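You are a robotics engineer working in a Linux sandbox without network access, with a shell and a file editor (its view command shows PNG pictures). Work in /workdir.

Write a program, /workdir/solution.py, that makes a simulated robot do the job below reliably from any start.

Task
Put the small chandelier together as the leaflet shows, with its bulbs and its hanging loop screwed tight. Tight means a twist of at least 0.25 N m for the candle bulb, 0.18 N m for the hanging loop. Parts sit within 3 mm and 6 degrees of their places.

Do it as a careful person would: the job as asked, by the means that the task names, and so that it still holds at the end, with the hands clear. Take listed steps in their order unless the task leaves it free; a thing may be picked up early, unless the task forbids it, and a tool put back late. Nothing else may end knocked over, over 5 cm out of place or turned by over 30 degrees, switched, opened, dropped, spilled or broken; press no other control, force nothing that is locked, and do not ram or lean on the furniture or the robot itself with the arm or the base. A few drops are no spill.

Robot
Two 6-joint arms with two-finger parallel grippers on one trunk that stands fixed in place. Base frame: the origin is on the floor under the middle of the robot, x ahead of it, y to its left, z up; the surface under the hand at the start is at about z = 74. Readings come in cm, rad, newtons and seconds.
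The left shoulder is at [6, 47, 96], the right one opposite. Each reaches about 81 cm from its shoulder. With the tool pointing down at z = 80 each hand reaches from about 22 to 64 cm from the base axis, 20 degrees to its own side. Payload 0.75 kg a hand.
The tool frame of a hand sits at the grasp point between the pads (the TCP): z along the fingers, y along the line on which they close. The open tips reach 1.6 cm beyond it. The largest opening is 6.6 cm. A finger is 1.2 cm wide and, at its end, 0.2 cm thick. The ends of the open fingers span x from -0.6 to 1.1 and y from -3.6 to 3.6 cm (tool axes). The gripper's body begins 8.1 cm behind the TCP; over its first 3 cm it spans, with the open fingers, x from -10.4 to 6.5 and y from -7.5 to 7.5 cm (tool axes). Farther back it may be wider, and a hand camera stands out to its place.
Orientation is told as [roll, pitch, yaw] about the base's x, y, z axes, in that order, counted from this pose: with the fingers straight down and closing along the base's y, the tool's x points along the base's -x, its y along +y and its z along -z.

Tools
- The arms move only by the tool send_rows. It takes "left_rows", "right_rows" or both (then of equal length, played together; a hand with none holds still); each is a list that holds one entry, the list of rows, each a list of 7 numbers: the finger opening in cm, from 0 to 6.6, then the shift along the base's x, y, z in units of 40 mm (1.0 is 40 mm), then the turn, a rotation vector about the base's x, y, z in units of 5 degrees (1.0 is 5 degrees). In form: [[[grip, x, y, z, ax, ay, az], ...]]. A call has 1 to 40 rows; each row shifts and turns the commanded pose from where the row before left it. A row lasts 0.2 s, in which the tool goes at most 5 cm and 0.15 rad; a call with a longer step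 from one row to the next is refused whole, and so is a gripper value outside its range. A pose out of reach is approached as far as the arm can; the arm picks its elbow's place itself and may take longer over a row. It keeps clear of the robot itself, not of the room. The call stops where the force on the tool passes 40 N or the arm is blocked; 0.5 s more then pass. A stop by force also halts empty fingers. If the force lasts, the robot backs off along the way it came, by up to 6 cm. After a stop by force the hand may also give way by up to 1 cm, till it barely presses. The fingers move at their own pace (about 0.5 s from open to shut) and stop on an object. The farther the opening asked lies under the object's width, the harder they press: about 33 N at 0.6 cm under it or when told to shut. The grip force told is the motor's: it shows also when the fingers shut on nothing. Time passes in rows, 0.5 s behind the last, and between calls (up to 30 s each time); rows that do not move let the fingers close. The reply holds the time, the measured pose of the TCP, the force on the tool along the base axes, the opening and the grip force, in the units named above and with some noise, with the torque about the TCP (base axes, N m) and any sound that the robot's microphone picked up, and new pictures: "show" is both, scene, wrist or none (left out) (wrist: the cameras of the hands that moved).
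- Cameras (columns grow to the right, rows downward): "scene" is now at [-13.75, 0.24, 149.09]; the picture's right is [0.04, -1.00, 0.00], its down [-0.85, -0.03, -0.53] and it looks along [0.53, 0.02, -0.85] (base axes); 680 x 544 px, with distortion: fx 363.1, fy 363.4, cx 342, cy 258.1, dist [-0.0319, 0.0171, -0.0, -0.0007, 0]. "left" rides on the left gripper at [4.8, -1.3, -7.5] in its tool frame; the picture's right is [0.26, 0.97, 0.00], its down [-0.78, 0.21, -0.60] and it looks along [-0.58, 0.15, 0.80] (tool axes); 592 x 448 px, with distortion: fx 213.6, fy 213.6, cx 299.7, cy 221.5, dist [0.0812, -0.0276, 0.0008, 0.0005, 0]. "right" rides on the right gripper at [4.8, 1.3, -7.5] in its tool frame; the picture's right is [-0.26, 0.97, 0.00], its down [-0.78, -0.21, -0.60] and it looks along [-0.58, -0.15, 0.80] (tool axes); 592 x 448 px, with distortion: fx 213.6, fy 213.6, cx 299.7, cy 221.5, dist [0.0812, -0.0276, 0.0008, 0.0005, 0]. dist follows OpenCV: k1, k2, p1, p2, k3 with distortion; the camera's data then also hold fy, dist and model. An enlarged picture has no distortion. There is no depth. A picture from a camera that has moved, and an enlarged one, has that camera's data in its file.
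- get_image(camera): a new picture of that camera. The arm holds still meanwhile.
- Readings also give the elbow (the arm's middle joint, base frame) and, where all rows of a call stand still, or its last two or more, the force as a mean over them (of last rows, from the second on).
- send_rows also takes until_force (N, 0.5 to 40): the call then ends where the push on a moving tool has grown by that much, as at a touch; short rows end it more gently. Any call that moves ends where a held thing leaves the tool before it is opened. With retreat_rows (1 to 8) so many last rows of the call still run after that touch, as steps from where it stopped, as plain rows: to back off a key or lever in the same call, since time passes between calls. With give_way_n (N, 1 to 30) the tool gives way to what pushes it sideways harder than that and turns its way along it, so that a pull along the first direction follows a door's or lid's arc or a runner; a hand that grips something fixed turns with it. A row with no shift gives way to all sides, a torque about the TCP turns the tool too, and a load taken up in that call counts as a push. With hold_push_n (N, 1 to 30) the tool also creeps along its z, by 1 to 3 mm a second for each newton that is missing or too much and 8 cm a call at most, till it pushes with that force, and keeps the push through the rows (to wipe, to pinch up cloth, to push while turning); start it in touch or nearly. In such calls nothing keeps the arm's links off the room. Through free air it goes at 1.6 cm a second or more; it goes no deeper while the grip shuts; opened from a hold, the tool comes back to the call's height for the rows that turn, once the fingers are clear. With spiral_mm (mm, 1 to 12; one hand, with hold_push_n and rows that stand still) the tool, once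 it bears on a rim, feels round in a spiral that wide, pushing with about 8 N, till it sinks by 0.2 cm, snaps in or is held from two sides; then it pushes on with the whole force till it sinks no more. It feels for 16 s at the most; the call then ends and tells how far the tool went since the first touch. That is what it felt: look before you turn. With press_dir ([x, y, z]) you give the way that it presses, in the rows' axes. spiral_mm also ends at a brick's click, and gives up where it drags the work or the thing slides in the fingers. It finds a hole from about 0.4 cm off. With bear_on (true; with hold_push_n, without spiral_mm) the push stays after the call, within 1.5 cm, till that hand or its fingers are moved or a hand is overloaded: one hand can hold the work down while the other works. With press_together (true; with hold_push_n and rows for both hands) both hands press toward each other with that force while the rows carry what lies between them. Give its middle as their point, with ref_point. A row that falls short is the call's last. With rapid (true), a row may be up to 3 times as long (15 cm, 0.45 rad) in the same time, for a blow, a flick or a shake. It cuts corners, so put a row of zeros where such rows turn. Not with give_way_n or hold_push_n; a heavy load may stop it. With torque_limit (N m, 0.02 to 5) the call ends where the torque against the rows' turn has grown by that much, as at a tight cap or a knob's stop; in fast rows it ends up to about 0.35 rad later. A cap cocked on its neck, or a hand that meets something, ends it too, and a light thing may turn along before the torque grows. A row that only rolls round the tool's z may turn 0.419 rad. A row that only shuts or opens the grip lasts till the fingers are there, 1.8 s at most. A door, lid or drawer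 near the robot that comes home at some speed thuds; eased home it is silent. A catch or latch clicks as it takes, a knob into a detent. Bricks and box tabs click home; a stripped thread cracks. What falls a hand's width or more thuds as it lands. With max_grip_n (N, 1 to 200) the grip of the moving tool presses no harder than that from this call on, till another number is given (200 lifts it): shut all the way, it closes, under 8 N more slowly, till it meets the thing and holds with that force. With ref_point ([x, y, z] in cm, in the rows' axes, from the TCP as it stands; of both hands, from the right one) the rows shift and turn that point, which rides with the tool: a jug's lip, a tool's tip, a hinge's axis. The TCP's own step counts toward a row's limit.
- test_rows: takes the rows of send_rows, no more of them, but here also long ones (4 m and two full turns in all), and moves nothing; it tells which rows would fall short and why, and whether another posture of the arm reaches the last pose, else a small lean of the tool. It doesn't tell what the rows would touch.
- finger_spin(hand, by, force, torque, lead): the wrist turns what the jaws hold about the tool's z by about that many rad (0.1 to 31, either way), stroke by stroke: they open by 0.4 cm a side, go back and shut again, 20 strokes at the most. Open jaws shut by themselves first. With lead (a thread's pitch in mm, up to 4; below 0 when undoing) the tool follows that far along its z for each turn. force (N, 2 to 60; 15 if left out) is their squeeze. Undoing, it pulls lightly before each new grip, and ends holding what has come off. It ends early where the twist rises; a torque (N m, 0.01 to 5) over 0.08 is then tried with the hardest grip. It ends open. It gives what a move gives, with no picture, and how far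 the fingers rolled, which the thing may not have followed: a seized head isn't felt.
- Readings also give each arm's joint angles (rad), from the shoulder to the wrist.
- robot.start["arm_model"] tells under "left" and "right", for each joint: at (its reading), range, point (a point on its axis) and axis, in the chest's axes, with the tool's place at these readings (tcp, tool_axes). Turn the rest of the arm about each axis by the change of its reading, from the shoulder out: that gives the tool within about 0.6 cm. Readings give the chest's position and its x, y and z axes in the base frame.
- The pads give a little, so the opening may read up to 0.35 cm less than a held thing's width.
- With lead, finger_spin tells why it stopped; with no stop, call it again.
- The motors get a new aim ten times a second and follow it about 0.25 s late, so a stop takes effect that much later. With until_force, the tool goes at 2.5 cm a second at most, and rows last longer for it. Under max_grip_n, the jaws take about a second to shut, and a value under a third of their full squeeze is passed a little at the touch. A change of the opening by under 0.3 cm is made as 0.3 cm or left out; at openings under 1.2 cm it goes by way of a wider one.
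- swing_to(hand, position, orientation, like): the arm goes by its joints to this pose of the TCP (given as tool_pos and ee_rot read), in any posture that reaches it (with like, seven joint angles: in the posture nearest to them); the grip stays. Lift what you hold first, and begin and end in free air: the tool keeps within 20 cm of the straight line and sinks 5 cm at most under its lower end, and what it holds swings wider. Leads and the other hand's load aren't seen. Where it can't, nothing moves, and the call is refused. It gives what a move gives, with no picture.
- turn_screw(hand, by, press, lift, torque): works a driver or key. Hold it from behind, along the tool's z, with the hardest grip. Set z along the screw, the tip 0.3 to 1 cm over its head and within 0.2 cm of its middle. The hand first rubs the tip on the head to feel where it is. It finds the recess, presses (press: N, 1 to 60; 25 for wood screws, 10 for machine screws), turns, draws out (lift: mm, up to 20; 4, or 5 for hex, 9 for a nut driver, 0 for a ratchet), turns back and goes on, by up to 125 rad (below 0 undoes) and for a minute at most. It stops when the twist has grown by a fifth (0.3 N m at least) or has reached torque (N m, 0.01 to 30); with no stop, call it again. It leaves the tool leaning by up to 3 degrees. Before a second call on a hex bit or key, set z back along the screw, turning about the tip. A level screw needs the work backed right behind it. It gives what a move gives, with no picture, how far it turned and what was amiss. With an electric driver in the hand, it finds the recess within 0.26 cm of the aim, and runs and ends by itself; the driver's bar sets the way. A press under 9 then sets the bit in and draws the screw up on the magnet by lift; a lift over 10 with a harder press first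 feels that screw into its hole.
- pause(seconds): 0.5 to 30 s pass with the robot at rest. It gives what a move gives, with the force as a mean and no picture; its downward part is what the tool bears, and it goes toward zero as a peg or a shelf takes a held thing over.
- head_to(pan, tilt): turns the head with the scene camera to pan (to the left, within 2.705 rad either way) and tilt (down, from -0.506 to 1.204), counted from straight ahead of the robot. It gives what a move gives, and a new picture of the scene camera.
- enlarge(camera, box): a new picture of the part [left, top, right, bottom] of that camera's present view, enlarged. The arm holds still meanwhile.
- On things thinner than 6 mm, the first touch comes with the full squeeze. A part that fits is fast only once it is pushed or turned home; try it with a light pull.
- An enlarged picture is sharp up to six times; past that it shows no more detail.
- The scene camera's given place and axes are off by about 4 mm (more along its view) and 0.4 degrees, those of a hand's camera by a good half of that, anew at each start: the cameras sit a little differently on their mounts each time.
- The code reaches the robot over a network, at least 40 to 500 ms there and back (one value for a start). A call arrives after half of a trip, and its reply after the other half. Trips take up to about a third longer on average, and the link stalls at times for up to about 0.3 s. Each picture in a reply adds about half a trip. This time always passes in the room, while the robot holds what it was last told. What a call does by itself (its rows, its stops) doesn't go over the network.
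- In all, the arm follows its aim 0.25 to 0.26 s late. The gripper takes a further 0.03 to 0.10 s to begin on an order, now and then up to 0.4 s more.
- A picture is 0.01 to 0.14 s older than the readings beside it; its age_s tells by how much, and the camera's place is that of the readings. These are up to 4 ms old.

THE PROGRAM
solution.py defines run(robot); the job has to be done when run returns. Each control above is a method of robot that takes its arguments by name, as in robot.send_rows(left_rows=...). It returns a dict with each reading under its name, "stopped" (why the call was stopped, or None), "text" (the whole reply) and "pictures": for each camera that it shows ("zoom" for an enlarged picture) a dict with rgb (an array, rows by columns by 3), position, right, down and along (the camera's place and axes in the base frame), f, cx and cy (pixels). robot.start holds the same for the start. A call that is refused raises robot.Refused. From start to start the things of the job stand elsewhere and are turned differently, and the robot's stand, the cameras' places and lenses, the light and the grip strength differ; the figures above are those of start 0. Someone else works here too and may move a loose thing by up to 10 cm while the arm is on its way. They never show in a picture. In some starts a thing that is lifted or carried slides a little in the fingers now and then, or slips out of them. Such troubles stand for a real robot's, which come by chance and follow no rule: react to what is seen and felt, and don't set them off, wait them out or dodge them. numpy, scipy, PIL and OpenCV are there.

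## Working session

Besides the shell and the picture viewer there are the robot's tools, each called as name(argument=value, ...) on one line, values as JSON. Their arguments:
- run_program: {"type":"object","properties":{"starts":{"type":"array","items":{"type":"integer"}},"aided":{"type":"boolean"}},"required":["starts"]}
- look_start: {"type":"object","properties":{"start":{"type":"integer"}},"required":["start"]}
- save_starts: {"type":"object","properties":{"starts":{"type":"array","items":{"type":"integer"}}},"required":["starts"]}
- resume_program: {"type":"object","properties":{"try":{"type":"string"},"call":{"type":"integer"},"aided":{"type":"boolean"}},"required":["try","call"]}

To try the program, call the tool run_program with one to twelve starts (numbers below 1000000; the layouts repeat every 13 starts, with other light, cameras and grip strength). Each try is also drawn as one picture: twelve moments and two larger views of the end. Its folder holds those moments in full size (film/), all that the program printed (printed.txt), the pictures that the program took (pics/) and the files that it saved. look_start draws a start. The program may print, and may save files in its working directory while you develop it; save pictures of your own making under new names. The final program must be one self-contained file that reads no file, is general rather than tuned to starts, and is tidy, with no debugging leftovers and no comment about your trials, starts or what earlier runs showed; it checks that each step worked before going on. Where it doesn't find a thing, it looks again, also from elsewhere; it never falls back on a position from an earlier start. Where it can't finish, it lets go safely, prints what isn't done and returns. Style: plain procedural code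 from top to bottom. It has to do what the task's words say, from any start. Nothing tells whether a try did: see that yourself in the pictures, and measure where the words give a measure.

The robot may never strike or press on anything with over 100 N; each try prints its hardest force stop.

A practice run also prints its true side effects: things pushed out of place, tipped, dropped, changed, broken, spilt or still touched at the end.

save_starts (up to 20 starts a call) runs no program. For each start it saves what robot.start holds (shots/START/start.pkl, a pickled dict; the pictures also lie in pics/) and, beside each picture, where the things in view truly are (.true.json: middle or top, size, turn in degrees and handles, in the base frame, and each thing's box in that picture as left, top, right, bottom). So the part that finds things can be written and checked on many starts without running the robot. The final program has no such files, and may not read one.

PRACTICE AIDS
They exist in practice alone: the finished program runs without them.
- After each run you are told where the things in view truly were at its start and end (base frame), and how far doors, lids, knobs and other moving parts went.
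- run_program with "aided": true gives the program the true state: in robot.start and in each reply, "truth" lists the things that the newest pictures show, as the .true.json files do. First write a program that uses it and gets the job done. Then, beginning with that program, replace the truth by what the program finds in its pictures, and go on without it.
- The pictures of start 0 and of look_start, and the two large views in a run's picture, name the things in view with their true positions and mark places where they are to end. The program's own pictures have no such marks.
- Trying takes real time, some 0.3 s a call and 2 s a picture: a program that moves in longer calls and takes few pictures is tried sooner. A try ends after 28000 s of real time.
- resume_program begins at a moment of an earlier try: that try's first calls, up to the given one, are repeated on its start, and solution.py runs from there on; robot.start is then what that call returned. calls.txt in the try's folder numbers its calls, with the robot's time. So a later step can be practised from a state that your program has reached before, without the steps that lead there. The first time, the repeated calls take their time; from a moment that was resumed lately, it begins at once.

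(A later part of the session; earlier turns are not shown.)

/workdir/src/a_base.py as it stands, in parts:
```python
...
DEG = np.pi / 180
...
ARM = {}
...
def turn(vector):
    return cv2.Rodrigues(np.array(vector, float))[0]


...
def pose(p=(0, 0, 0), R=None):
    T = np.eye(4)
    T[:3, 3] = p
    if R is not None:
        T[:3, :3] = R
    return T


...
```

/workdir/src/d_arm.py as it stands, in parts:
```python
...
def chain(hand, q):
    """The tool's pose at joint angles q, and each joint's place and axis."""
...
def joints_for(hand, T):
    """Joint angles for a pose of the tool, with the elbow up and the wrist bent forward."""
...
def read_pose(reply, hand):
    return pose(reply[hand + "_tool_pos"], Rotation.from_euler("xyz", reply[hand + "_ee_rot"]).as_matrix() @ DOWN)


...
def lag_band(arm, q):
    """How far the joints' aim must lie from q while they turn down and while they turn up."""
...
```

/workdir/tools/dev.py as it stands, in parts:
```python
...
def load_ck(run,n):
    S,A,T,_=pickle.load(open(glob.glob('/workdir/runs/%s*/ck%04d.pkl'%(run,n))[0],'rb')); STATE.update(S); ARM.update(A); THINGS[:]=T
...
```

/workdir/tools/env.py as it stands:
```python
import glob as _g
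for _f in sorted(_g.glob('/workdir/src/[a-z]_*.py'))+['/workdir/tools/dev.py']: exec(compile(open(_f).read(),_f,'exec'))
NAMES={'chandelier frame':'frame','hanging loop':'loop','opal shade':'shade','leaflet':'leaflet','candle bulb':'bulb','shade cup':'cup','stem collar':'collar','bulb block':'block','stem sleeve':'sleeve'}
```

```bash
cd /workdir && cat src/h_slots.py src/j_job.py src/k_run.py tools/logcall.py tools/build.py tmp/res.py tools/log.py tools/dev.py
```

```text
# ---------------------------------------------------------------- the places on the frame

HOVER = 2.0
ORDER = ("sleeve", "collar", "loop", "cup", "bulb", "shade")
THREADS = {"bulb": dict(length=0.8, pitch=0.28, twist=0.25), "loop": dict(length=0.64, pitch=0.2, twist=0.18)}
SQUEEZE = {"bulb": 25, "shade": 25}


class Trouble(Exception):
    """A step did not work out."""


def make_slots():
    """The places in the leaflet's order: where a part is let go, and how far above that it enters and is clear."""
    def slot(kind, T, height, entry, clear=0.0):
        return dict(kind=kind, T=T @ pose((0, 0, height)), entry=entry, clear=max(entry, clear), tight=kind not in THREADS)

    return ([slot("sleeve", pose(), SEAT, ROD_TOP - SEAT), slot("collar", pose(), SEAT + 8, ROD_TOP - SEAT - 8),
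             slot("loop", pose(), ROD_TOP - 0.6, 0.6)]
            + [slot("cup", S, SEAT, SOCKET_TOP - SEAT) for S in SOCKETS]
            + [slot("bulb", S, SOCKET_TOP - 0.48, 0.48) for S in SOCKETS]
            + [slot("shade", S, SEAT + 0.24, 1.4, 9.9) for S in SOCKETS])


def slots_for(kind):
    return [slot for slot in STATE["slots"] if slot["kind"] == kind]


def part_in(slot):
    return next((thing for thing in THINGS if thing.get("slot") is slot), None)


def undone():
    return [slot for slot in STATE["slots"] if part_in(slot) is None or not slot["tight"]]


def loose_parts():
    return [thing for thing in THINGS if thing["kind"] in TUMBLED and thing.get("slot") is None]


# ---------------------------------------------------------------- choosing the next move

def plan_aside(thing, keep_free, skip):
    places = [place for place in free_places(thing, keep_free) if place["T"][2, 2] > 0.95 or where(thing)[2, 2] < 0.85]
    standing = [place for place in places if place["T"][2, 2] > 0.95]
    return plan_carry(thing, standing, (), skip) or plan_carry(thing, places, (), skip) or plan_rough(thing, places, skip)


def unblocked(planner, keep_free=(), depth=2):
    """The planner's move, or else one that takes a loose part out of its way."""
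    move = planner([])
    if move or not depth:
        return move
    move = planner(loose_parts())
    if move is None:
        return None
    arm, opening = move["arm"], opening_for(move["thing"]["kind"], move["grasp"])
    joints = [joints_to(arm, T) for tool in move["tools"] for T in (tool, stand_off(tool))]
    in_way = [thing for thing in loose_parts() for world in [cKDTree(apply(where(thing), SKINS[thing["kind"]]))]
              if thing is not move["thing"] and min(clearance(arm, q, opening, world) for q in joints) <= 0.1]
    ground = np.vstack([apply(pose_at(arm, q), skin(arm_shape(arm["hand"], q, opening)[:-1], 3))[:, :2] for q in joints])
    return first_aside(in_way, [*keep_free, ground], depth - 1) if in_way else move


def first_aside(things, keep_free, depth=2):
    moves = (unblocked(partial(plan_aside, thing, keep_free), keep_free, depth) for thing in sorted(things, key=lambda t: -middle_of(t)[2]))
    return next((move for move in moves if move), None)


def next_for_frame(frame):
    """A move toward the frame standing where the arms can work on it: clear its way, or draw it along."""
    free_sockets = [k for k, slot in enumerate(slots_for("bulb")) if part_in(slot) is None]
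    for (k, goal), swept, in_way in ways_to_stand(frame, free_sockets)[:10] if free_sockets else []:
        if plan_drag(frame, k, goal, loose_parts()):
            move = first_aside(in_way, [swept]) if in_way else unblocked(partial(plan_drag, frame, k, goal), [swept])
            if move:
                return move
    return None


def next_for_hemmed_in(frame):
    """A move that fetches a part to which the growing chandelier would bar the way."""
    ghosts = [node(slot["T"], None, frame, kind=slot["kind"]) for slot in undone()]
    parts, hemmed_in = loose_parts(), []
    for part in parts:
        earlier = [apply(where(g), SKINS[g["kind"]]) for g in ghosts if ORDER.index(g["kind"]) <= ORDER.index(part["kind"])]
        worlds = [(arm, cKDTree(np.vstack([surroundings(arm, parts).data] + earlier))) for arm in ARM.values()]
        if not any(best_pick(arm, part, grasp_pose(part["kind"], lean), world) for arm, world in worlds for lean in LEANS):
            hemmed_in.append(part)
    return first_aside(hemmed_in, [middle_of(part)[None, :2] for part in hemmed_in])


def next_for_slots(frame, slots):
    """A move toward filling one of the slots, first the one farthest from the side on which their parts lie."""
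    parts = [thing for thing in loose_parts() if thing["kind"] == slots[0]["kind"]]
    if not parts:
        return None
    side = shoulder("left" if np.mean([middle_of(part)[1] for part in parts]) > 0 else "right")
    slot = max(slots, key=lambda slot: norm((frame["T"] @ slot["T"])[:3, 3] - side))
    goal = dict(T=frame["T"] @ slot["T"], rise=slot["clear"] + HOVER, slot=slot)

    def cheapest(skip):
        for by_stops in (False, True):
            moves = [plan_carry(part, [goal], free_places(part) if by_stops else (), skip) for part in parts]
            if any(moves):
                return min(filter(None, moves), key=lambda move: move["cost"])
        return None

    return unblocked(cheapest) or first_aside(parts, [middle_of(part)[None, :2] for part in parts])


def next_step():
    """Do the next thing that the job needs."""
    frame, due = things_of("frame")[0], undone()
    started = [slot for slot in due if part_in(slot)]
    move = next_for_frame(frame) if out_of_reach(*flat(frame["T"])) > (1.2 if len(due) == len(STATE["slots"]) else 2.5) else None
    if started and not move:
        return screw_home(started[0])
    if not move and len(due) == len(STATE["slots"]):
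        move = next_for_hemmed_in(frame)
    move = move or next_for_slots(frame, [slot for slot in due if slot["kind"] == due[0]["kind"]])
    if move is None:
        raise Trouble("found no way to get a %s to its place" % due[0]["kind"])
    return drag(move) if move["thing"] is frame else carry(move)


# ---------------------------------------------------------------- the job

def withdraw(arm):
    """Let go of anything that is not being carried, rise until the hand is clear and park."""
    for thing in [thing for thing in THINGS if thing["parent"] is arm]:
        if arm["width"] < 0.5:
            forget(thing)
    if arm["grip"] == 0 and not len(load_of(arm)):
        relax(arm)
        set_grip(arm, min(OPEN, arm["width"] + 1.5))
    for _ in range(6):
        higher = raised(arm, arm["q"], 2.5)
        if higher is None or clearance(arm, arm["q"], arm["width"], surroundings(arm), load_of(arm)) > 1.0:
            break
        drive(arm, [higher], 0.8, free=False)
    park(arm)


def recover():
    """After trouble: clear the hands away, look over the table and set down what is still held."""
    for arm in ARM.values():
        withdraw(arm)
    refresh()
    for thing in [thing for thing in THINGS if among(thing["parent"], ARM.values())]:
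        arm, world = thing["parent"], surroundings(thing["parent"])
        holds = [(best_hold(arm, thing["kind"], place["T"], inverse(thing["T"]), world), place) for place in free_places(thing)]
        hold, place = max((entry for entry in holds if entry[0]), key=lambda entry: entry[0][0])
        set_down(arm, thing, place, hold[1])


def work():
    troubles = 0
    for _ in range(90):
        checkpoint()
        try:
            if STATE["stale"]:
                recover()
            if not undone():
                break
            next_step()
        except Trouble as trouble:
            print("Trouble:", trouble)
            troubles, STATE["stale"] = troubles + 1, True
            if troubles > MAX_TROUBLES:
                break
    for arm in ARM.values():
        withdraw(arm)
    print("Not done: " + ", ".join(slot["kind"] for slot in undone()) if undone() else "The chandelier is together.")


MAX_TROUBLES = 12


def run(robot):
    wake(robot)
    survey()
    STATE.update(slots=make_slots(), stale=False)
    work()


import pickle
from PIL import Image
np.set_printoptions(precision=2,suppress=True,linewidth=200)
LOG=[]; SHOT=[0]
_call=call
def call(control,**k):
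    r=_call(control,**k)
    LOG.append((control,k,{a:b for a,b in r.items() if a!='pictures'}))
    extra=[l for l in r.get('text','').split('\n') if l and not l.startswith(('time_s','left_','right_','chest','head pan','left joints allow','right joints allow','truth'))] if control not in('enlarge','get_image','head_to') else []
    if r.get('stopped') or extra: print('#%d'%len(LOG),control,'STOPPED' if r.get('stopped') else '',r.get('stopped') or '',' | '.join(extra)[:400])
    return r
def fmt(x):
    if isinstance(x,np.ndarray) and x.shape==(6,): return '[%.2f %.2f %.2f|%.1f %.1f %.1f]'%(*x[:3],*(x[3:]/DEG))
    if isinstance(x,(float,np.floating)): return '%.2f'%x
    return str(x)
def trace(text,views,*values):
    name=''
    if views:
        ims=[]; sol=solids_of(everything())
        for v in views:
            im=v['rgb'].copy()
            for t in THINGS:
                for u in project(v,apply(where(t),expected_edges(v,t,sol,7)[0])): cv2.circle(im,(int(u[0]*16),int(u[1]*16)),10,(255,0,0),-1,cv2.LINE_AA,4)
            ims.append(im)
        h=max(i.shape[0] for i in ims); name='v%04d.jpg'%len(LOG)
        Image.fromarray(np.hstack([np.pad(i,((0,h-i.shape[0]),(0,0),(0,0))) for i in ims])).save(name,quality=90)
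    print('#%d'%len(LOG),text,*map(fmt,values))
def checkpoint():
    S={k:v for k,v in STATE.items() if k!='robot'}
    pickle.dump((S,ARM,THINGS,len(LOG)),open('ck%04d.pkl'%len(LOG),'wb'))
def restore(robot,data):
    import base64,zlib
    S,A,T,n=pickle.loads(zlib.decompress(base64.b64decode(data)))
    STATE.update(S,robot=robot); ARM.update(A); THINGS[:]=T; LOG[:]=[None]*n
def dump():
    pickle.dump(LOG,open('log.pkl','wb'))
import sys,glob,base64,zlib
s=''.join(open(f).read() for f in sorted(glob.glob('/workdir/src/[a-z]_*.py')))+open('/workdir/tools/logcall.py').read()
for f in sys.argv[1:]:
    s+='\nCK=%r\n'%base64.b64encode(zlib.compress(open(f,'rb').read())).decode() if f.endswith('.pkl') else open(f).read()
s+='''
_run=run
def run(robot):
    try: _run(robot)
    finally: checkpoint(); dump()
'''
compile(s,'solution.py','exec'); open('/workdir/solution.py','w').write(s); print(len(s))
MAX_TROUBLES=0
def run(robot):
    restore(robot,CK)
    for s,n in zip(STATE['slots'],make_slots()): s.update(n,tight=s['tight'])
    work()
import pickle,sys,glob
run,h,a,b=sys.argv[1],sys.argv[2],int(sys.argv[3]),int(sys.argv[4])
L=pickle.load(open(glob.glob('/workdir/runs/'+run+'*')[0]+'/log.pkl','rb'))
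for i in range(a,min(b,len(L))+1):
    n,k,r=L[i-1]
    if h+'_tool_pos' in r: print(i,n[:4],len(k.get(h+'_rows',[[]])[0]),*[str(r[h+x]).replace(',','') for x in('_tool_pos','_ee_rot','_ft_force','_wrist_torque','_grip_width','_grip_force')])
import json,glob,pickle,sys,time
from PIL import Image
np.set_printoptions(precision=2,suppress=True,linewidth=200)
def load_pic(path):
    p=json.load(open(path[:-4]+'.json')); p['rgb']=np.array(Image.open(path).convert('RGB')); return p
def cam_pose(p):
    R=np.array([p['right'],p['down'],p['along']]).T
    u,_,v=np.linalg.svd(R)
    return pose(p['position'],u@v)
def overlay(view,things,hiding,text=''):
    im=view['rgb'].copy(); sol=solids_of(hiding)
    for t in things:
        p,d=expected_edges(view,t,sol)
        for u in project(view,apply(where(t),p)): cv2.circle(im,(int(u[0]*16),int(u[1]*16)),12,(255,0,0),-1,cv2.LINE_AA,4)
    cv2.putText(im,text,(4,16),0,0.55,(0,0,255),2)
    return im
def sheet(ims,cols,path,sc=1):
    h=max(i.shape[0] for i in ims); w=max(i.shape[1] for i in ims)
    M=np.zeros((h*((len(ims)+cols-1)//cols),w*cols,3),np.uint8)
    for k,i in enumerate(ims): M[k//cols*h:k//cols*h+i.shape[0],k%cols*w:k%cols*w+i.shape[1]]=i
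    if sc!=1: M=cv2.resize(M,None,fx=sc,fy=sc,interpolation=cv2.INTER_AREA)
    Image.fromarray(M).save(path)
def load_ck(run,n):
    S,A,T,_=pickle.load(open(glob.glob('/workdir/runs/%s*/ck%04d.pkl'%(run,n))[0],'rb')); STATE.update(S); ARM.update(A); THINGS[:]=T
def trace(*a): pass
def replay(run,n,hand):
    """views taken just before call n (hand view, maybe zoom), with the arm set to the readings then"""
    d=glob.glob('/workdir/runs/%s*'%run)[0]; L=pickle.load(open(d+'/log.pkl','rb')); pics=sorted(glob.glob(d+'/pics/*.png'),key=lambda p:int(p.split('/')[-1].split('_')[0]))
    shots=[i+1 for i,e in enumerate(L) if e and e[0] in('get_image','enlarge','head_to')]; m=dict(zip(shots[::-1],pics[::-1]))
    k=n
    while k in m: k-=1
    note(L[k-1][2]); arm=ARM[hand]
    return arm,[make_view(load_pic(m[i]),arm['eye'] if L[i-1][1]['camera']!='scene' else node(STATE['head']['T'],spread(.1,.08))) for i in range(k+1,n+1)]
def fmt(x): return '[%.2f %.2f %.2f|%.1f %.1f %.1f]'%(*x[:3],*(x[3:]/DEG))
def last_ck(run): load_ck(run,int(sorted(glob.glob('/workdir/runs/%s*/ck*'%run))[-1][-8:-4]))
```

```bash
cd /workdir && cut -c1-170 runs/021_start2/printed.txt | tail -150
```

```text
#150 CARRY loop left [26.55 16.27 76.51] -> [35.37  2.65 89.27] lean -0.00 0.00
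#152 obs  [0.03 -0.14 -0.00|0.1 0.2 -0.2] lo [0.02 -0.10 -0.00|0.0 -0.0 0.6] ['40/42']
#155 pinched loop 2.28 [0.06 -0.03 0.09|-0.2 -0.1 -0.1]
#159 obs  [-0.03 0.03 0.05|0.1 -0.0 0.2] lo [0.00 0.01 -0.01|-0.3 1.7 -0.4] fr [0.03 0.04 0.01|-0.2 -0.2 0.0] ['48/49', '471/533']
#162 obs  [-0.02 0.03 0.07|0.0 -0.1 0.1] lo [0.03 0.01 -0.04|-0.0 0.3 -0.2] fr [0.00 0.00 0.01|-0.2 -0.2 -0.0] ['44/44', '488/532']
#167   in 5 [ 0.03  0.04 -0.43] -0.00
#171 down 3 [ 0.04  0.07 -0.23] 0.00 0.52
#172   rolled 0.38 -0.00 2.28 [35.44  2.63 90.74]
#173   rolled 2.80 0.01 2.28 [35.44  2.59 90.63]
#177 obs  [0.18 0.06 0.01|-0.0 -0.3 0.0] fr [-0.11 -0.20 0.01|-0.2 -0.2 -0.1] lo [-0.01 -0.00 0.20|-0.2 -0.1 2.9] ['527/577', '78/87']
#177 STROKE loop 5.51 0.20 0.01
#183 pinched loop 2.28 [0.04 -0.02 0.02|0.0 0.2 0.0]
#184   rolled 2.72 -0.03 2.28 [35.59  2.45 90.96]
#188 obs  [0.11 0.05 0.01|-0.0 -0.3 -0.0] fr [0.01 0.04 0.01|-0.2 -0.2 0.0] lo [0.01 -0.00 0.04|0.1 0.0 -0.1] ['523/585', '72/74']
#188 STROKE loop 3.10 0.26 -0.03
#194 pinched loop 2.28 [-0.01 -0.01 -0.00|0.0 0.1 -0.1]
#195   rolled 2.68 -0.04 2.28 [35.54  2.47 90.97]
#196   rolled 2.80 -0.03 2.28 [35.53  2.46 90.97]
#200 obs  [0.15 0.11 0.05|-0.1 -0.3 0.1] fr [-0.09 -0.06 0.00|-0.2 -0.1 -0.1] lo [-0.02 -0.00 0.01|-0.0 -0.4 -0.8] ['524/579', '60/65']
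#200 STROKE loop 3.21 0.35 -0.03
#208 settled 5 [-0.07  0.06  0.28]
#209 pinched loop 2.31 [0.06 0.00 -0.00|-0.1 0.1 0.0]
#210   rolled 2.76 -0.02 2.31 [35.47  2.5  91.04]
#214 obs  [0.27 0.13 0.02|-0.1 -0.1 -0.1] fr [0.01 0.10 0.01|-0.2 -0.1 -0.4] lo [0.01 -0.00 0.06|0.0 0.0 -0.3] ['525/580', '73/77']
#214 STROKE loop 3.09 0.39 -0.02
#218 pinched loop 2.28 [-0.01 0.04 -0.01|-0.1 -0.1 0.2]
#219   rolled 2.76 -0.04 2.28 [35.49  2.43 90.63]
#223 obs  [0.12 0.06 -0.02|-0.0 -0.3 0.0] fr [0.13 0.12 0.01|-0.2 -0.2 -0.0] lo [-0.01 -0.00 0.03|-0.1 -0.3 -0.9] ['528/582', '62/68']
#223 STROKE loop 3.10 0.46 -0.04
#229 pinched loop 2.28 [0.03 -0.04 0.02|0.1 -0.1 -0.0]
#230   rolled 2.70 -0.03 2.28 [35.26  2.74 90.59]
#234 obs  [0.10 0.06 -0.00|-0.1 -0.3 -0.0] fr [0.04 0.13 0.01|-0.2 -0.2 -0.2] lo [0.01 -0.00 0.05|0.1 0.1 -0.7] ['526/593', '65/70']
#234 STROKE loop 3.10 0.51 -0.03
#242 settled 5 [0.01 0.05 0.16]
#243 pinched loop 2.31 [-0.04 -0.03 -0.09|0.1 0.1 -0.0]
#244   rolled 2.67 -0.00 2.31 [35.3   2.73 90.81]
#245   rolled 2.81 0.01 2.31 [35.29  2.74 90.81]
#249 obs  [0.18 0.13 0.05|-0.1 -0.3 0.1] fr [-0.11 -0.05 0.00|-0.2 -0.1 -0.1] lo [-0.02 -0.00 0.01|-0.0 -0.3 -1.0] ['516/572', '56/59']
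#249 STROKE loop 3.23 0.59 0.01
#253 pinched loop 2.28 [0.01 0.01 0.00|0.0 -0.0 -0.0]
#254 send_rows STOPPED stopped in row 17 (left hand): the torque grew by the amount asked; the commanded pose is now the measured one stopped in row 17 (left hand): the t
#254   rolled 0.99 -0.12 2.14 [35.24  2.59 90.52]
#255 send_rows STOPPED stopped in row 3 (left hand): the torque grew by the amount asked; the commanded pose is now the measured one stopped in row 3 (left hand): the tor
#255   rolled 1.06 -0.23 2.14 [35.24  2.59 90.53]
#256 send_rows STOPPED stopped in row 3 (left hand): the torque grew by the amount asked; the commanded pose is now the measured one stopped in row 3 (left hand): the tor
#256   rolled 1.10 -0.17 2.14 [35.24  2.6  90.53]
#257 send_rows STOPPED stopped in row 3 (left hand): the torque grew by the amount asked; the commanded pose is now the measured one stopped in row 3 (left hand): the tor
#257   rolled 1.12 -0.17 2.14 [35.26  2.64 90.53]
#258 send_rows STOPPED stopped in row 3 (left hand): the torque grew by the amount asked; the commanded pose is now the measured one stopped in row 3 (left hand): the tor
#258   rolled 1.15 -0.13 2.14 [35.36  2.72 90.51]
#259 send_rows STOPPED stopped in row 3 (left hand): the torque grew by the amount asked; the commanded pose is now the measured one stopped in row 3 (left hand): the tor
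#259   rolled 1.17 -0.16 2.14 [35.42  2.82 90.51]
#260 send_rows STOPPED stopped in row 3 (left hand): the torque grew by the amount asked; the commanded pose is now the measured one stopped in row 3 (left hand): the tor
#260   rolled 1.22 -0.15 2.18 [35.5   2.93 90.49]
#261 send_rows STOPPED stopped in row 3 (left hand): the torque grew by the amount asked; the commanded pose is now the measured one stopped in row 3 (left hand): the tor
#261   rolled 1.28 -0.20 2.11 [35.7   3.11 90.52]
#262 send_rows STOPPED stopped in row 6 (left hand): the torque grew by the amount asked; the commanded pose is now the measured one stopped in row 6 (left hand): the tor
#262   rolled 1.55 -0.06 1.94 [35.98  3.24 90.48]
#263 send_rows STOPPED stopped in row 3 (left hand): the torque grew by the amount asked; the commanded pose is now the measured one stopped in row 3 (left hand): the tor
#263   rolled 1.56 -0.04 1.90 [36.06  3.28 90.45]
#264 send_rows STOPPED stopped in row 3 (left hand): the torque grew by the amount asked; the commanded pose is now the measured one stopped in row 3 (left hand): the tor
#264   rolled 1.57 -0.12 1.90 [36.1   3.31 90.44]
#265 send_rows STOPPED stopped in row 3 (left hand): the torque grew by the amount asked; the commanded pose is now the measured one stopped in row 3 (left hand): the tor
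#265   rolled 1.56 0.22 1.77 [36.26  3.45 90.43]
#266   rolled 1.57 0.51 1.73 [36.27  3.46 90.42]
#270 obs  [0.02 -0.01 -0.01|-0.0 -0.3 0.0] fr [0.36 0.02 0.02|-0.2 -0.1 -3.9] lo [0.01 -0.01 0.06|0.1 -0.4 44.6] ['512/553', '121/121']
#270 STROKE loop 1.85 0.58 0.51
#271 CARRY cup left [43.58 29.06 74.82] -> [40.8  -7.51 78.6 ] lean -20.00 0.00
#273 obs  [-0.17 -0.02 0.07|-0.3 0.7 0.1] cu [0.01 0.05 -0.00|-0.0 0.0 0.0] ['79/82']
#278 settled 4 [ 0.01 -0.09 -0.08]
#285 settled 5 [0.04 0.36 0.  ]
#286 pinched cup 5.47 [0.57 -0.30 -0.19|0.9 0.1 4.5]
#290 obs  [-0.07 -0.05 0.03|0.0 -0.2 -0.1] cu [-0.45 -0.61 0.16|-4.3 1.4 0.6] fr [-0.06 -0.09 0.01|-0.2 -0.0 -0.2] ['112/126', '277/297']
#295 settled 4 [ 0.01 -0.08  0.03]
#297 obs  [-0.04 -0.06 -0.00|0.1 -0.0 -0.0] cu [-0.00 -0.01 0.01|-0.7 0.2 0.0] fr [0.01 0.00 0.00|-0.2 -0.1 0.0] ['99/112', '264/274']
#301   in 4 [-0.    0.39  0.72] 0.76
#302   in 5 [-0.1   0.21  0.35] 0.53
#303   in 6 [-0.07  0.11  0.18] 0.40
#304   in 7 [0.03 0.31 0.49] 0.07
#305   in 8 [ 0.18 -0.11  0.43] 0.59
#306   in 9 [ 0.02 -0.    0.18] 0.60
#307   in 10 [0.22 0.02 0.29] 0.10
#308   in 11 [ 0.01 -0.02  0.48] 0.52
#309   in 12 [0.21 0.28 0.66] 0.86
#310   in 13 [-0.19 -0.13  0.14] 0.46
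#311   in 14 [ 0.4  -0.07  0.6 ] 0.22
#312   in 15 [0.04 0.05 0.28] 0.55
#313   in 16 [0.28 0.49 0.44] 0.92
#314   in 17 [0.04 0.37 0.23] 0.56
#315   in 18 [-0.31  0.1   0.15] 0.48
#316   in 19 [-0.03  0.65  0.29] 0.35
#317   in 20 [-0.03  0.36  0.33] 0.12
#318   in 21 [0.17 0.1  0.65] 0.52
#319   in 22 [0.03 0.57 0.27] 0.57
#320   in 23 [-0.25  0.16  0.18] 0.52
#321   in 24 [-0.2   0.13  0.17] 0.55
#322   in 25 [-0.07 -0.27  0.09] 0.10
#323   in 26 [ 0.21 -0.25  0.33] 0.50
#324   in 27 [ 0.3  -0.34  0.75] 0.12
#325   in 28 [ 0.2  -0.17  0.75] 0.36
#326   in 29 [0.36 0.36 0.86] 0.57
#327   in 30 [ 0.42 -0.    1.17] 0.42
#328   in 31 [ 0.51 -0.01  1.19] 1.10
#332 obs  [0.01 -0.03 0.03|-0.1 -0.3 -0.1] cu [0.01 0.01 -0.01|-0.8 0.6 0.0] fr [-0.00 0.00 0.00|-0.2 -0.0 -0.0] ['93/113', '272/285']
#348   in 16 [-0.09  0.06 -0.32] 0.15
#349 down 0 [-0.01  0.13  0.16] 0.02 0.50
#355 obs  [-0.03 -0.07 0.05|-0.1 -0.2 -0.0] cu [0.06 0.04 -0.17|-4.1 0.9 -0.0] fr [-0.01 -0.00 0.01|-0.1 -0.0 0.0] ['98/104', '296/326']
#355 RESULT cup [0.03 0.13 0.02] 3.50
#355 CARRY cup left [61.67 21.42 74.81] -> [41.92 12.75 78.59] lean 20.00 0.00
#357 obs  [0.25 0.12 0.26|0.3 -0.6 0.0] cu [-0.01 -0.07 0.00|0.0 0.0 0.0] ['80/80']
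#363 send_rows STOPPED stopped in row 1 (left hand): the force on the tool passed its limit at 70 N (the readings are from after the stop); the commanded pose is now the 
Trouble: stopped in row 1 (left hand): the force on the tool passed its limit at 70 N (the readings are from after the stop); the commanded pose is now the measured one
#364 send_rows   stops so far: 1, the hardest at 70 N
#365 send_rows   stops so far: 1, the hardest at 70 N
#366 send_rows   stops so far: 1, the hardest at 70 N
#367 swing_to   stops so far: 1, the hardest at 70 N
Not done: cup, cup, bulb, bulb, bulb, shade, shade, shade
```

```bash
cd /workdir && python - <<'E'
import pickle,numpy as np
np.set_printoptions(precision=2,suppress=True,linewidth=200)
L=pickle.load(open('runs/021_start2/log.pkl','rb'))
for i in list(range(243,272))+list(range(356,365)):
    n,k,r=L[i-1]
    if 'left_tool_pos' in r:
        rows=np.array(k.get('left_rows',[[[0]*7]])[0])
        print(i,len(rows),(rows[:,1:].sum(0)*[4,4,4,5,5,5]),*[str(r['left'+x]).replace(',','') for x in('_tool_pos','_ee_rot','_ft_force','_wrist_torque','_grip_width','_grip_force')])
print(L[253][2]['text'])
E
```

```text
243 1 [0. 0. 0. 0. 0. 0.] [35.19 2.57 90.72] [0.038 -0.04 -0.6] [-4.4 8.4 0.6] [-0.25 -0.11 0.01] 2.31 33.3
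244 39 [   0.01   -0.     -0.1    12.47   -3.69 -177.14] [35.22 2.55 90.62] [-0.03 0.051 2.595] [1.5 -0.4 2.7] [-0.02 0.21 0.04] 2.31 33.3
245 2 [ 0.   -0.   -0.    0.53 -0.16 -7.46] [35.21 2.56 90.62] [-0.037 0.047 2.455] [-5.9 8.6 1.1] [-0.14 -0.28 0.06] 2.31 33.0
246 1 [ 0.17  0.11  0.62 -0.62 -0.56 -1.3 ] [35.21 2.56 90.62] [-0.035 0.051 2.435] [6.7 -12.2 2.6] [0.15 0.21 0.06] 2.31 33.1
247 1 [0. 0. 0. 0. 0. 0.] [35.2 2.5 90.62] [-0.033 0.053 2.426] [4.5 -8.2 -0.3] [0.22 0.03 0.01] 4.79 0.0
250 9 [  0.     0.     0.   -14.56   6.11 182.9 ] [35.23 2.65 90.94] [0.038 -0.049 -0.658] [-3.8 7.1 -3.2] [-0.13 -0.17 -0.01] 4.79 0.0
251 2 [ 0.17  0.14 -0.88  1.27  0.5  -2.72] [35.27 2.64 90.57] [0.044 -0.038 -0.698] [-7.3 11.1 -1.5] [-0.2 -0.07 0.05] 4.79 0.1
252 1 [-0.17 -0.01 -0.25 -0.03  0.4  -1.74] [35.18 2.59 90.39] [0.038 -0.031 -0.729] [-6.8 9.6 -0.6] [-0.07 -0.15 -0.04] 4.79 0.0
253 1 [0. 0. 0. 0. 0. 0.] [35.18 2.6 90.39] [0.038 -0.031 -0.729] [-2.5 3.1 0.7] [0.18 0.02 0.04] 2.28 33.1
254 39 [   0.01   -0.     -0.1    10.97   -3.04 -176.49] [35.17 2.52 90.38] [0.047 0.025 -2.003] [-7.4 10.9 -4.5] [-0.23 -0.24 -0.08] 2.14 33.3
255 23 [   0.      0.     -0.06    5.52    0.31 -103.77] [35.17 2.52 90.38] [0.04 0.023 -2.074] [-6.6 11.2 -4.0] [-0.2 -0.01 -0.19] 2.14 33.3
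256 22 [  0.     0.    -0.06   4.59   0.08 -99.51] [35.17 2.53 90.38] [0.038 0.023 -2.112] [-6.8 9.7 -4.4] [-0.17 -0.03 -0.13] 2.14 33.4
257 22 [  0.     0.    -0.05   4.32   0.01 -97.28] [35.19 2.57 90.38] [0.037 0.023 -2.133] [-3.7 7.1 -3.1] [-0.08 0.02 -0.12] 2.14 33.5
258 21 [  0.    -0.    -0.05   4.18  -0.03 -96.01] [35.29 2.66 90.36] [0.033 0.023 -2.152] [-3.6 6.4 -2.8] [-0.18 -0.08 -0.09] 2.14 32.9
259 21 [  0.     0.    -0.05   3.81   0.1  -94.72] [35.35 2.76 90.36] [0.031 0.024 -2.175] [-4.7 7.5 -3.9] [-0.22 -0.1 -0.12] 2.14 32.7
260 21 [  0.     0.    -0.05   3.65   0.2  -93.28] [35.43 2.87 90.33] [0.026 0.024 -2.217] [-4.0 7.7 -3.3] [-0.19 -0.03 -0.11] 2.18 33.0
261 20 [  0.     0.    -0.05   3.19   0.32 -90.66] [35.64 3.05 90.37] [0.026 0.03 -2.274] [-0.8 2.2 -0.7] [-0.06 0.04 -0.15] 2.11 33.0
262 20 [  0.     0.    -0.05   3.42   0.53 -87.24] [35.92 3.19 90.32] [0.017 0.028 -2.534] [-2.5 4.0 -0.7] [-0.33 -0.16 -0.02] 1.94 33.1
263 16 [  0.     0.    -0.04   2.35   0.15 -71.79] [36.0 3.23 90.29] [0.018 0.028 -2.547] [-5.1 9.1 -4.3] [-0.44 -0.29 0.0] 1.9 33.2
264 16 [  0.     0.    -0.04   2.36   0.05 -70.94] [36.04 3.26 90.28] [0.016 0.026 -2.557] [-5.7 11.1 -5.0] [-0.47 -0.31 -0.08] 1.9 33.0
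265 16 [  0.     0.    -0.04   2.14   0.07 -70.25] [36.2 3.4 90.27] [0.014 0.028 -2.541] [-3.6 4.7 -4.6] [-0.6 -0.53 0.25] 1.77 32.7
266 1 [ 0.    0.   -0.    0.09  0.01 -2.86] [36.21 3.41 90.26] [0.014 0.029 -2.548] [-3.1 2.3 -1.4] [-0.24 -0.38 0.55] 1.73 33.4
267 1 [ 0.32 -0.25  0.8  -2.01 -1.11  1.11] [36.45 3.31 90.26] [0.031 0.029 -2.562] [5.1 -8.2 0.7] [-0.11 -0.28 0.21] 1.7 32.8
268 1 [0. 0. 0. 0. 0. 0.] [36.55 3.1 90.21] [0.044 0.03 -2.592] [9.1 -14.2 -0.1] [0.25 0.02 0.01] 4.79 0.1
271 8 [ 0.42 -0.04  6.38 -1.98 -1.91 -3.68] [36.76 2.9 96.08] [0.075 0.031 -2.664] [1.0 -1.2 -4.9] [-0.12 -0.17 -0.01] 4.79 0.0
356 25 [  20.07   29.56   -8.32   78.88   -5.61 -115.34] [60.54 21.25 79.62] [0.05 0.372 -2.859] [8.8 -5.6 -4.2] [0.0 -0.14 -0.05] 6.56 0.1
358 2 [-0.58 -0.75 -2.96  1.55  0.16 -6.47] [60.33 20.53 78.37] [0.047 0.389 -2.969] [-1.5 0.9 3.7] [0.03 0.14 0.09] 6.56 0.1
359 1 [ 0.48  0.28 -0.03  1.86 -0.17  4.42] [60.54 20.86 77.96] [0.009 0.391 -2.915] [-12.1 6.3 2.8] [-0.18 -0.08 -0.08] 6.56 0.2
360 1 [ 0.24 -0.08  0.35 -0.13 -0.27  0.42] [60.78 20.9 78.23] [0.009 0.396 -2.904] [-11.6 7.8 1.8] [-0.19 -0.1 -0.05] 6.56 0.1
361 5 [-1.01 -0.59 -2.88 -1.11  0.78 -5.16] [60.75 19.83 77.51] [0.037 0.413 -2.993] [0.5 -1.7 16.3] [0.67 0.31 0.28] 6.6 1.5
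362 1 [ 0.12  1.24 -1.38  1.17  1.13  5.7 ] [61.01 19.89 77.48] [0.035 0.419 -2.929] [-11.7 4.8 24.1] [0.54 0.07 0.1] 6.53 0.1
363 1 [-0.31  0.92 -1.33  0.91  1.57  1.7 ] [60.78 21.04 75.85] [0.007 0.396 -2.897] [7.0 -4.3 0.0] [0.05 0.19 0.06] 6.56 0.0
364 4 [ 0.34  0.15  3.86 -1.12 -1.68  3.  ] [60.83 21.26 78.29] [0.021 0.405 -2.841] [8.0 -5.1 -5.7] [-0.08 -0.17 -0.06] 6.56 0.1
time_s: 441.9
left_tool_pos: [35.17, 2.52, 90.38]
left_ee_rot: [0.047, 0.025, -2.003]
left_ft_force: [-7.4, 10.9, -4.5]
left_wrist_torque: [-0.23, -0.24, -0.08]
left_grip_width: 2.14
left_grip_force: 33.3
left_joint angles: [1.007, 0.665, 0.0, 1.094, -0.049, 1.356, -0.986]
left_elbow: [18.4, 27.4, 115.9]
right_tool_pos: [25.96, -48.92, 103.82]
right_ee_rot: [0.002, -0.002, -0.006]
right_ft_force: [0.2, 0.9, -0.7]
right_wrist_torque: [-0.09, -0.16, 0.04]
right_grip_width: 3.71
right_grip_force: 0.0
right_joint angles: [-0.098, -0.527, 0.0, 2.135, 0.002, 1.532, -0.094]
right_elbow: [-3.9, -46.0, 124.89]
left joints allow a turn about the tool's z of: [2.094, -4.014]
chest position: [0.0, 0.01, 96.0]
chest axes: [[1.0, 0.0, -0.0001], [0.0, 1.0, 0.0001], [0.0001, -0.0001, 1.0]]
head pan, tilt: [-0.002, 0.899]
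stopped in row 17 (left hand): the torque grew by the amount asked; the commanded pose is now the measured one
```

```bash
cd /workdir && ls runs/021_start2/ck* && cat > tmp/lagtrace.py <<'E'
exec(open('tools/env.py').read())
run,ck,h,a,b=sys.argv[1],int(sys.argv[2]),sys.argv[3],int(sys.argv[4]),int(sys.argv[5])
load_ck(run,ck)
print((ARM[h]['lag']*1000).round())
L=pickle.load(open(glob.glob('runs/%s*/log.pkl'%run)[0],'rb'))
aim=ARM[h]['aim']; qp=ARM[h]['q']
ARM[h]['lag']=ARM[h]['lag']*0
for i in range(ck+1,b+1):
    n,k,r=L[i-1]
    if n=='swing_to' and k['hand']==h: aim=read_pose({h+'_tool_pos':k['position'],h+'_ee_rot':k['orientation']},h)
    if h+'_rows' not in k: continue
    for row in k[h+'_rows'][0]:
        row=np.array(row); aim=pose(aim[:3,3]+4*row[1:4],turn(row[4:]*5*DEG)@aim[:3,:3])
    q=joints_for(h,read_pose(r,h))
    if r['stopped']: aim=read_pose(r,h)
    if i>=a: print(i,len(k[h+'_rows'][0]),'S' if r['stopped'] else ' ','dq',' '.join('%5d'%x for x in 1000*(q-qp)),' lag-mid',' '.join('%4d'%x for x in 1000*(joints_for(h,aim)-q-lag_band(ARM[h],q).mean(0))))
    qp=q
print(np.diff(lag_band(ARM[h],q),axis=0)*500)
E
export OMP_NUM_THREADS=1; python tmp/lagtrace.py 021 150 left 151 222; python - <<'E'
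exec(open('tools/env.py').read())
for n in (271,355):
    load_ck('021',n); print((ARM['left']['lag']*1000).round())
E
```

```text
runs/021_start2/ck0150.pkl
runs/021_start2/ck0271.pkl
runs/021_start2/ck0355.pkl
runs/021_start2/ck0367.pkl
[[  0.   2.   2.   2.   1.   6.]
 [  2.   4.   1.  -2.  -1. -14.]]
151 14   dq  -283  -268   270   563  -528   598  lag-mid   -1   13    4    2    1    5
153 4   dq     0    79     7     3   -87     0  lag-mid   -1   14    8    3   -7    0
154 5   dq    -2    58     9     8   -74    -4  lag-mid    1   15    3   -3    1    6
155 1   dq     0     0     0     0     0     0  lag-mid    1   14    3   -3    2    6
156 4   dq     0   -64    -5    -1    73    -3  lag-mid    1  -12   -2    0    0    3
157 23   dq     0   258 -1051    -4   800 -2597  lag-mid   -1   11    2    2   -6   -5
160 3   dq    -2    34   -17     6     7   -11  lag-mid    0   15   -5    0    1   -3
163 1   dq     0     5    -5     7     6   -29  lag-mid    0   17   -6   -2    0    0
164 1   dq     0     4    -3    -3     0     5  lag-mid    0   14   10   -2   -6    0
165 1   dq     0     0    10    -2   -13     0  lag-mid    0  -11    8    0   -2    0
166 1   dq     0     0     2     0     0     1  lag-mid    0  -11   10    2   -6   -1
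167 1   dq     0     0    14     1   -14     0  lag-mid    4    9    0    0    3    0
168 1   dq     0     1     7     1    -7     8  lag-mid    4   17    3    0   -1    3
169 1   dq     0     2    -1    -1     0    -6  lag-mid    4   18    5    0   -8   -8
170 1   dq     0     0     1     0    -1    -1  lag-mid    4   21    7    0  -15   -6
171 1   dq     0     0     0     0     0     0  lag-mid    4   23   10    0  -22   -6
172 39   dq     0     0     3     4    -5  3087  lag-mid    4   24    9   -4  -18    5
173 31   dq     1     0     4    -5    -7  2419  lag-mid    3   24    5    0  -14    6
174 1   dq     0    -1     2    -1    -1     1  lag-mid    1    0    0    2    0   -7
175 1   dq     0     1    -5     0     8    -2  lag-mid    1   -1    5    2   -8   -4
178 9   dq     0    -1    -2     4     3 -3214  lag-mid    2    0    8   -3  -10  -11
179 1   dq     1   -44    62    -1   -60    17  lag-mid    5  -13   18   -6  -15    1
180 1   dq     0    -1    12    -7   -14    29  lag-mid    5   15   15   -6  -14    0
181 1   dq     1     5    -4     0     0     0  lag-mid    4   15    5   -6  -14   -3
182 1   dq     0     0     0     0     3    -5  lag-mid    0   15   13   -5   -7   -1
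183 1   dq     0     2    -3    -1     4     0  lag-mid    0   13   16   -4  -12   -2
184 39   dq     3    -3     8    -5   -16  3100  lag-mid   -2   17    8    1    0   -2
185 1   dq     0    -4     8     0    -9     6  lag-mid    2    5   -1   -2    1   -3
186 1   dq     0     0     0    -4     8     3  lag-mid    2    5    0    1   -6   -6
189 8   dq     0     0    -5     4     5 -3190  lag-mid    2    5    4   -3  -10  -14
190 1   dq    -3     8   -14     4    12    26  lag-mid    0   15    8    0  -12   -1
191 1   dq    -1     2    -5     4     5    32  lag-mid    0  -12   28    0  -25   -4
192 1   dq     0    -1    21     2   -22   -14  lag-mid    4  -14   20   -2  -16   -6
193 1   dq     0     0   -13     0    18    -1  lag-mid    5  -15   14   -4  -19   -5
194 1   dq     0     1    -2     0     1     0  lag-mid    5  -16   16   -4  -21   -4
195 39   dq     2    -9    19    -5   -27  3097  lag-mid    2   -6   -1    1    2   -1
196 2   dq     0     0    -1     0     1   114  lag-mid    2   -7    0    1    1   -1
197 1   dq     0     0     0    -1    -1    15  lag-mid    1    0   10    0   -9   -4
198 1   dq     0     0     7    -1   -11     2  lag-mid    0    0    2    2    1   -7
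201 8   dq     0    -1   -13     8    25 -3191  lag-mid    1    2   15   -6  -22  -12
202 1   dq    -3    10   -11     3     6    31  lag-mid    0   13   13   -4  -20    0
203 1   dq     0     0     0    -3    -4    28  lag-mid    6  -10   25   -5  -24    2
204 1   dq     3     0    13     0   -10    -6  lag-mid    4  -11   19   -6  -17   -6
205 1   dq     0     0    -6     0    13    -5  lag-mid    0  -13   12   -6  -19   -9
206 1   dq     0     0     0     0     0    -3  lag-mid    0  -14   17   -7  -24   -9
207 1   dq     0     0     0    -3    -7     0  lag-mid    0  -15   18   -3  -22   -9
208 1   dq     0    -6     0     2     7     0  lag-mid    1  -10   18   -2  -18   -9
209 1   dq     0     0     0     0     1     0  lag-mid    1  -10   17   -2  -20   -9
210 39   dq     3    -7    15    -5   -22  3094  lag-mid   -1   -1    3    2   -1   -3
211 1   dq     0    -3     7     1    -8    18  lag-mid    3    3    7   -4   -5   -1
212 1   dq     0     0     0    -5     5     3  lag-mid    2    2    7    0  -11   -5
215 8   dq     0     0    -9     5    15 -3190  lag-mid    3    3   17   -5  -25  -13
216 2   dq    -2     9     0    -1     3    37  lag-mid    0   15   16    0  -22   -4
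217 1   dq    -1     4    -4     6     0    22  lag-mid    0   12   21   -1  -28    0
218 1   dq     0     0     0     2     0     3  lag-mid    0   12   20   -3  -27   -2
219 39   dq     1    -3     9    -2   -18  3097  lag-mid   -1   17   12    0  -12    0
220 1   dq     0    -1     3     0    -4    14  lag-mid    2    1   10   -1  -12    3
221 1   dq     0     0     0    -2    -3     9  lag-mid    2    1   10    1   -8   -5
[[ 2.7  16.25  8.1   2.7   3.3   3.5 ]]
[[  3.   8.  23.   6. -22.  54.]
 [  2.   3.  15.  -7. -20. -17.]]
[[ 10. -15.  75.   3. -81.  36.]
 [  9. -12.  73. -32. -71. -80.]]
```

```bash
cd /workdir && python - <<'E'
s=open('tmp/lagtrace.py').read()
s=s.replace("    if i>=a: print(","    T,pl,ax=chain(h,q); F=np.array(r[h+'_ft_force']); M=np.array(r[h+'_wrist_torque']); tau=-np.array([(np.cross((T[:3,3]-p)/100,F)+M)@x for p,x in zip(pl,ax)])\n    if i>=a: print(")
s=s.replace(".mean(0))))\n",".mean(0))),' tau',' '.join('%4d'%x for x in 100*tau),'dz %.2f'%(4*np.array(k[h+'_rows'][0])[:,3].sum()), 't %.1f'%r['time_s'])\n")
open('tmp/lagtrace.py','w').write(s)
E
export OMP_NUM_THREADS=1; python tmp/lagtrace.py 021 150 left 151 212
```

```text
[[  0.   2.   2.   2.   1.   6.]
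 [  2.   4.   1.  -2.  -1. -14.]]
151 14   dq  -283  -268   270   563  -528   598  lag-mid   -1   13    4    2    1    5  tau   17  142  148   16   25    7 dz -0.30 t 274.7
153 4   dq     0    79     7     3   -87     0  lag-mid   -1   14    8    3   -7    0  tau   10  151  128    6   15    4 dz -3.20 t 276.8
154 5   dq    -2    58     9     8   -74    -4  lag-mid    1   15    3   -3    1    6  tau   23  125  115   13   19    4 dz -2.22 t 278.4
155 1   dq     0     0     0     0     0     0  lag-mid    1   14    3   -3    2    6  tau   19  157  -13    1  -35   -1 dz 0.00 t 279.5
156 4   dq     0   -64    -5    -1    73    -3  lag-mid    1  -12   -2    0    0    3  tau   19 -199  -68   11   33    1 dz 3.64 t 280.9
157 23   dq     0   258 -1051    -4   800 -2597  lag-mid   -1   11    2    2   -6   -5  tau    1 -224 -427    9 -276    1 dz 14.84 t 286.3
160 3   dq    -2    34   -17     6     7   -11  lag-mid    0   15   -5    0    1   -3  tau  -95 -190 -426  -22 -300   -3 dz -1.32 t 288.7
163 1   dq     0     5    -5     7     6   -29  lag-mid    0   17   -6   -2    0    0  tau  -33 -190 -417    0 -289   -2 dz -0.15 t 290.6
164 1   dq     0     4    -3    -3     0     5  lag-mid    0   14   10   -2   -6    0  tau  -21   -1  -90  -14  -72    0 dz -0.50 t 291.4
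165 1   dq     0     0    10    -2   -13     0  lag-mid    0  -11    8    0   -2    0  tau   30   59  367  -10  315   -4 dz 1.18 t 292.3
166 1   dq     0     0     2     0     0     1  lag-mid    0  -11   10    2   -6   -1  tau   14  102  398   -9  316    2 dz -0.14 t 293.2
167 1   dq     0     0    14     1   -14     0  lag-mid    4    9    0    0    3    0  tau   17  131  248    9  156    3 dz -1.19 t 294.0
168 1   dq     0     1     7     1    -7     8  lag-mid    4   17    3    0   -1    3  tau    1   68  -23    7  -70    0 dz -0.88 t 294.9
169 1   dq     0     2    -1    -1     0    -6  lag-mid    4   18    5    0   -8   -8  tau   66  399  121   12 -104   -4 dz -0.21 t 295.7
170 1   dq     0     0     1     0    -1    -1  lag-mid    4   21    7    0  -15   -6  tau   49  478  235    4  -47   -1 dz -0.20 t 296.6
171 1   dq     0     0     0     0     0     0  lag-mid    4   23   10    0  -22   -6  tau   52  392  -69    5 -288   -3 dz -0.20 t 297.4
172 39   dq     0     0     3     4    -5  3087  lag-mid    4   24    9   -4  -18    5  tau   63  735  420    4  -11    4 dz -0.10 t 305.9
173 31   dq     1     0     4    -5    -7  2419  lag-mid    3   24    5    0  -14    6  tau   25  338   42    4 -154    6 dz -0.08 t 312.7
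174 1   dq     0    -1     2    -1    -1     1  lag-mid    1    0    0    2    0   -7  tau   36  -48   69    2   81   -5 dz 1.50 t 313.8
175 1   dq     0     1    -5     0     8    -2  lag-mid    1   -1    5    2   -8   -4  tau   -5 -196 -194    4  -68    0 dz 0.00 t 314.8
178 9   dq     0    -1    -2     4     3 -3214  lag-mid    2    0    8   -3  -10  -11  tau   11 -159 -126    3  -25    0 dz 0.00 t 318.3
179 1   dq     1   -44    62    -1   -60    17  lag-mid    5  -13   18   -6  -15    1  tau   49   94  417    2  322    0 dz 1.01 t 319.1
180 1   dq     0    -1    12    -7   -14    29  lag-mid    5   15   15   -6  -14    0  tau   22  148  168   -2   64   -1 dz -1.76 t 320.0
181 1   dq     1     5    -4     0     0     0  lag-mid    4   15    5   -6  -14   -3  tau  -38 -144 -396   -8 -274    3 dz 0.17 t 320.8
182 1   dq     0     0     0     0     3    -5  lag-mid    0   15   13   -5   -7   -1  tau  -10   88   14  -15  -20   -6 dz -0.26 t 321.7
183 1   dq     0     2    -3    -1     4     0  lag-mid    0   13   16   -4  -12   -2  tau   11  163  141   11   37   -5 dz 0.00 t 322.7
184 39   dq     3    -3     8    -5   -16  3100  lag-mid   -2   17    8    1    0   -2  tau  -72    0    0  -43  -10    1 dz -0.10 t 331.2
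185 1   dq     0    -4     8     0    -9     6  lag-mid    2    5   -1   -2    1   -3  tau   60  218  418   -5  249    0 dz 0.97 t 332.0
186 1   dq     0     0     0    -4     8     3  lag-mid    2    5    0    1   -6   -6  tau   40 -184 -217   13  -91    1 dz 0.00 t 333.1
189 8   dq     0     0    -5     4     5 -3190  lag-mid    2    5    4   -3  -10  -14  tau   49 -119 -193   10 -110   -5 dz 0.00 t 336.2
190 1   dq    -3     8   -14     4    12    26  lag-mid    0   15    8    0  -12   -1  tau  -41 -155 -392    2 -268    0 dz -0.66 t 337.3
191 1   dq    -1     2    -5     4     5    32  lag-mid    0  -12   28    0  -25   -4  tau   28    5  141    8  129    3 dz 0.91 t 338.1
192 1   dq     0    -1    21     2   -22   -14  lag-mid    4  -14   20   -2  -16   -6  tau   15   36  399    3  331    0 dz -0.22 t 339.0
193 1   dq     0     0   -13     0    18    -1  lag-mid    5  -15   14   -4  -19   -5  tau   46 -264 -143   21   11   -3 dz 0.72 t 339.8
194 1   dq     0     1    -2     0     1     0  lag-mid    5  -16   16   -4  -21   -4  tau   51   14  180   15  146    4 dz 0.00 t 340.9
195 39   dq     2    -9    19    -5   -27  3097  lag-mid    2   -6   -1    1    2   -1  tau  -33   30  322  -22  257    1 dz -0.10 t 349.3
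196 2   dq     0     0    -1     0     1   114  lag-mid    2   -7    0    1    1   -1  tau   33   25  266   11  222    1 dz -0.00 t 350.4
197 1   dq     0     0     0    -1    -1    15  lag-mid    1    0   10    0   -9   -4  tau   13  256  434  -18  243    2 dz -0.73 t 351.2
198 1   dq     0     0     7    -1   -11     2  lag-mid    0    0    2    2    1   -7  tau   10   76  316  -10  237    1 dz 0.00 t 352.3
201 8   dq     0    -1   -13     8    25 -3191  lag-mid    1    2   15   -6  -22  -12  tau  -44 -147 -192  -23 -104   -4 dz 0.00 t 355.4
202 1   dq    -3    10   -11     3     6    31  lag-mid    0   13   13   -4  -20    0  tau  -34 -107 -355    3 -259    3 dz -0.75 t 356.3
203 1   dq     0     0     0    -3    -4    28  lag-mid    6  -10   25   -5  -24    2  tau   45   65  339    1  268    0 dz 0.97 t 357.1
204 1   dq     3     0    13     0   -10    -6  lag-mid    4  -11   19   -6  -17   -6  tau   21   20  312   -8  270   -1 dz -0.16 t 358.1
205 1   dq     0     0    -6     0    13    -5  lag-mid    0  -13   12   -6  -19   -9  tau  -19 -230 -126  -11   14   -3 dz 0.46 t 358.9
206 1   dq     0     0     0     0     0    -3  lag-mid    0  -14   17   -7  -24   -9  tau  -16 -234 -108   -8   23   -1 dz -0.08 t 359.8
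207 1   dq     0     0     0    -3    -7     0  lag-mid    0  -15   18   -3  -22   -9  tau    7  -75  186  -11  194   -5 dz 0.07 t 360.6
208 1   dq     0    -6     0     2     7     0  lag-mid    1  -10   18   -2  -18   -9  tau  -10 -150  -40    1   48    0 dz 0.02 t 361.6
209 1   dq     0     0     0     0     1     0  lag-mid    1  -10   17   -2  -20   -9  tau   16    5  186   14  152   -2 dz 0.00 t 363.2
210 39   dq     3    -7    15    -5   -22  3094  lag-mid   -1   -1    3    2   -1   -3  tau  -17  -19  250  -18  223    2 dz -0.10 t 371.6
211 1   dq     0    -3     7     1    -8    18  lag-mid    3    3    7   -4   -5   -1  tau   51  194  434   -5  272    0 dz -0.39 t 372.5
212 1   dq     0     0     0    -5     5     3  lag-mid    2    2    7    0  -11   -5  tau    5 -136 -119   -8  -28   -2 dz 0.00 t 373.5
[[ 2.7  16.2   8.11  2.7   3.3   3.5 ]]
```

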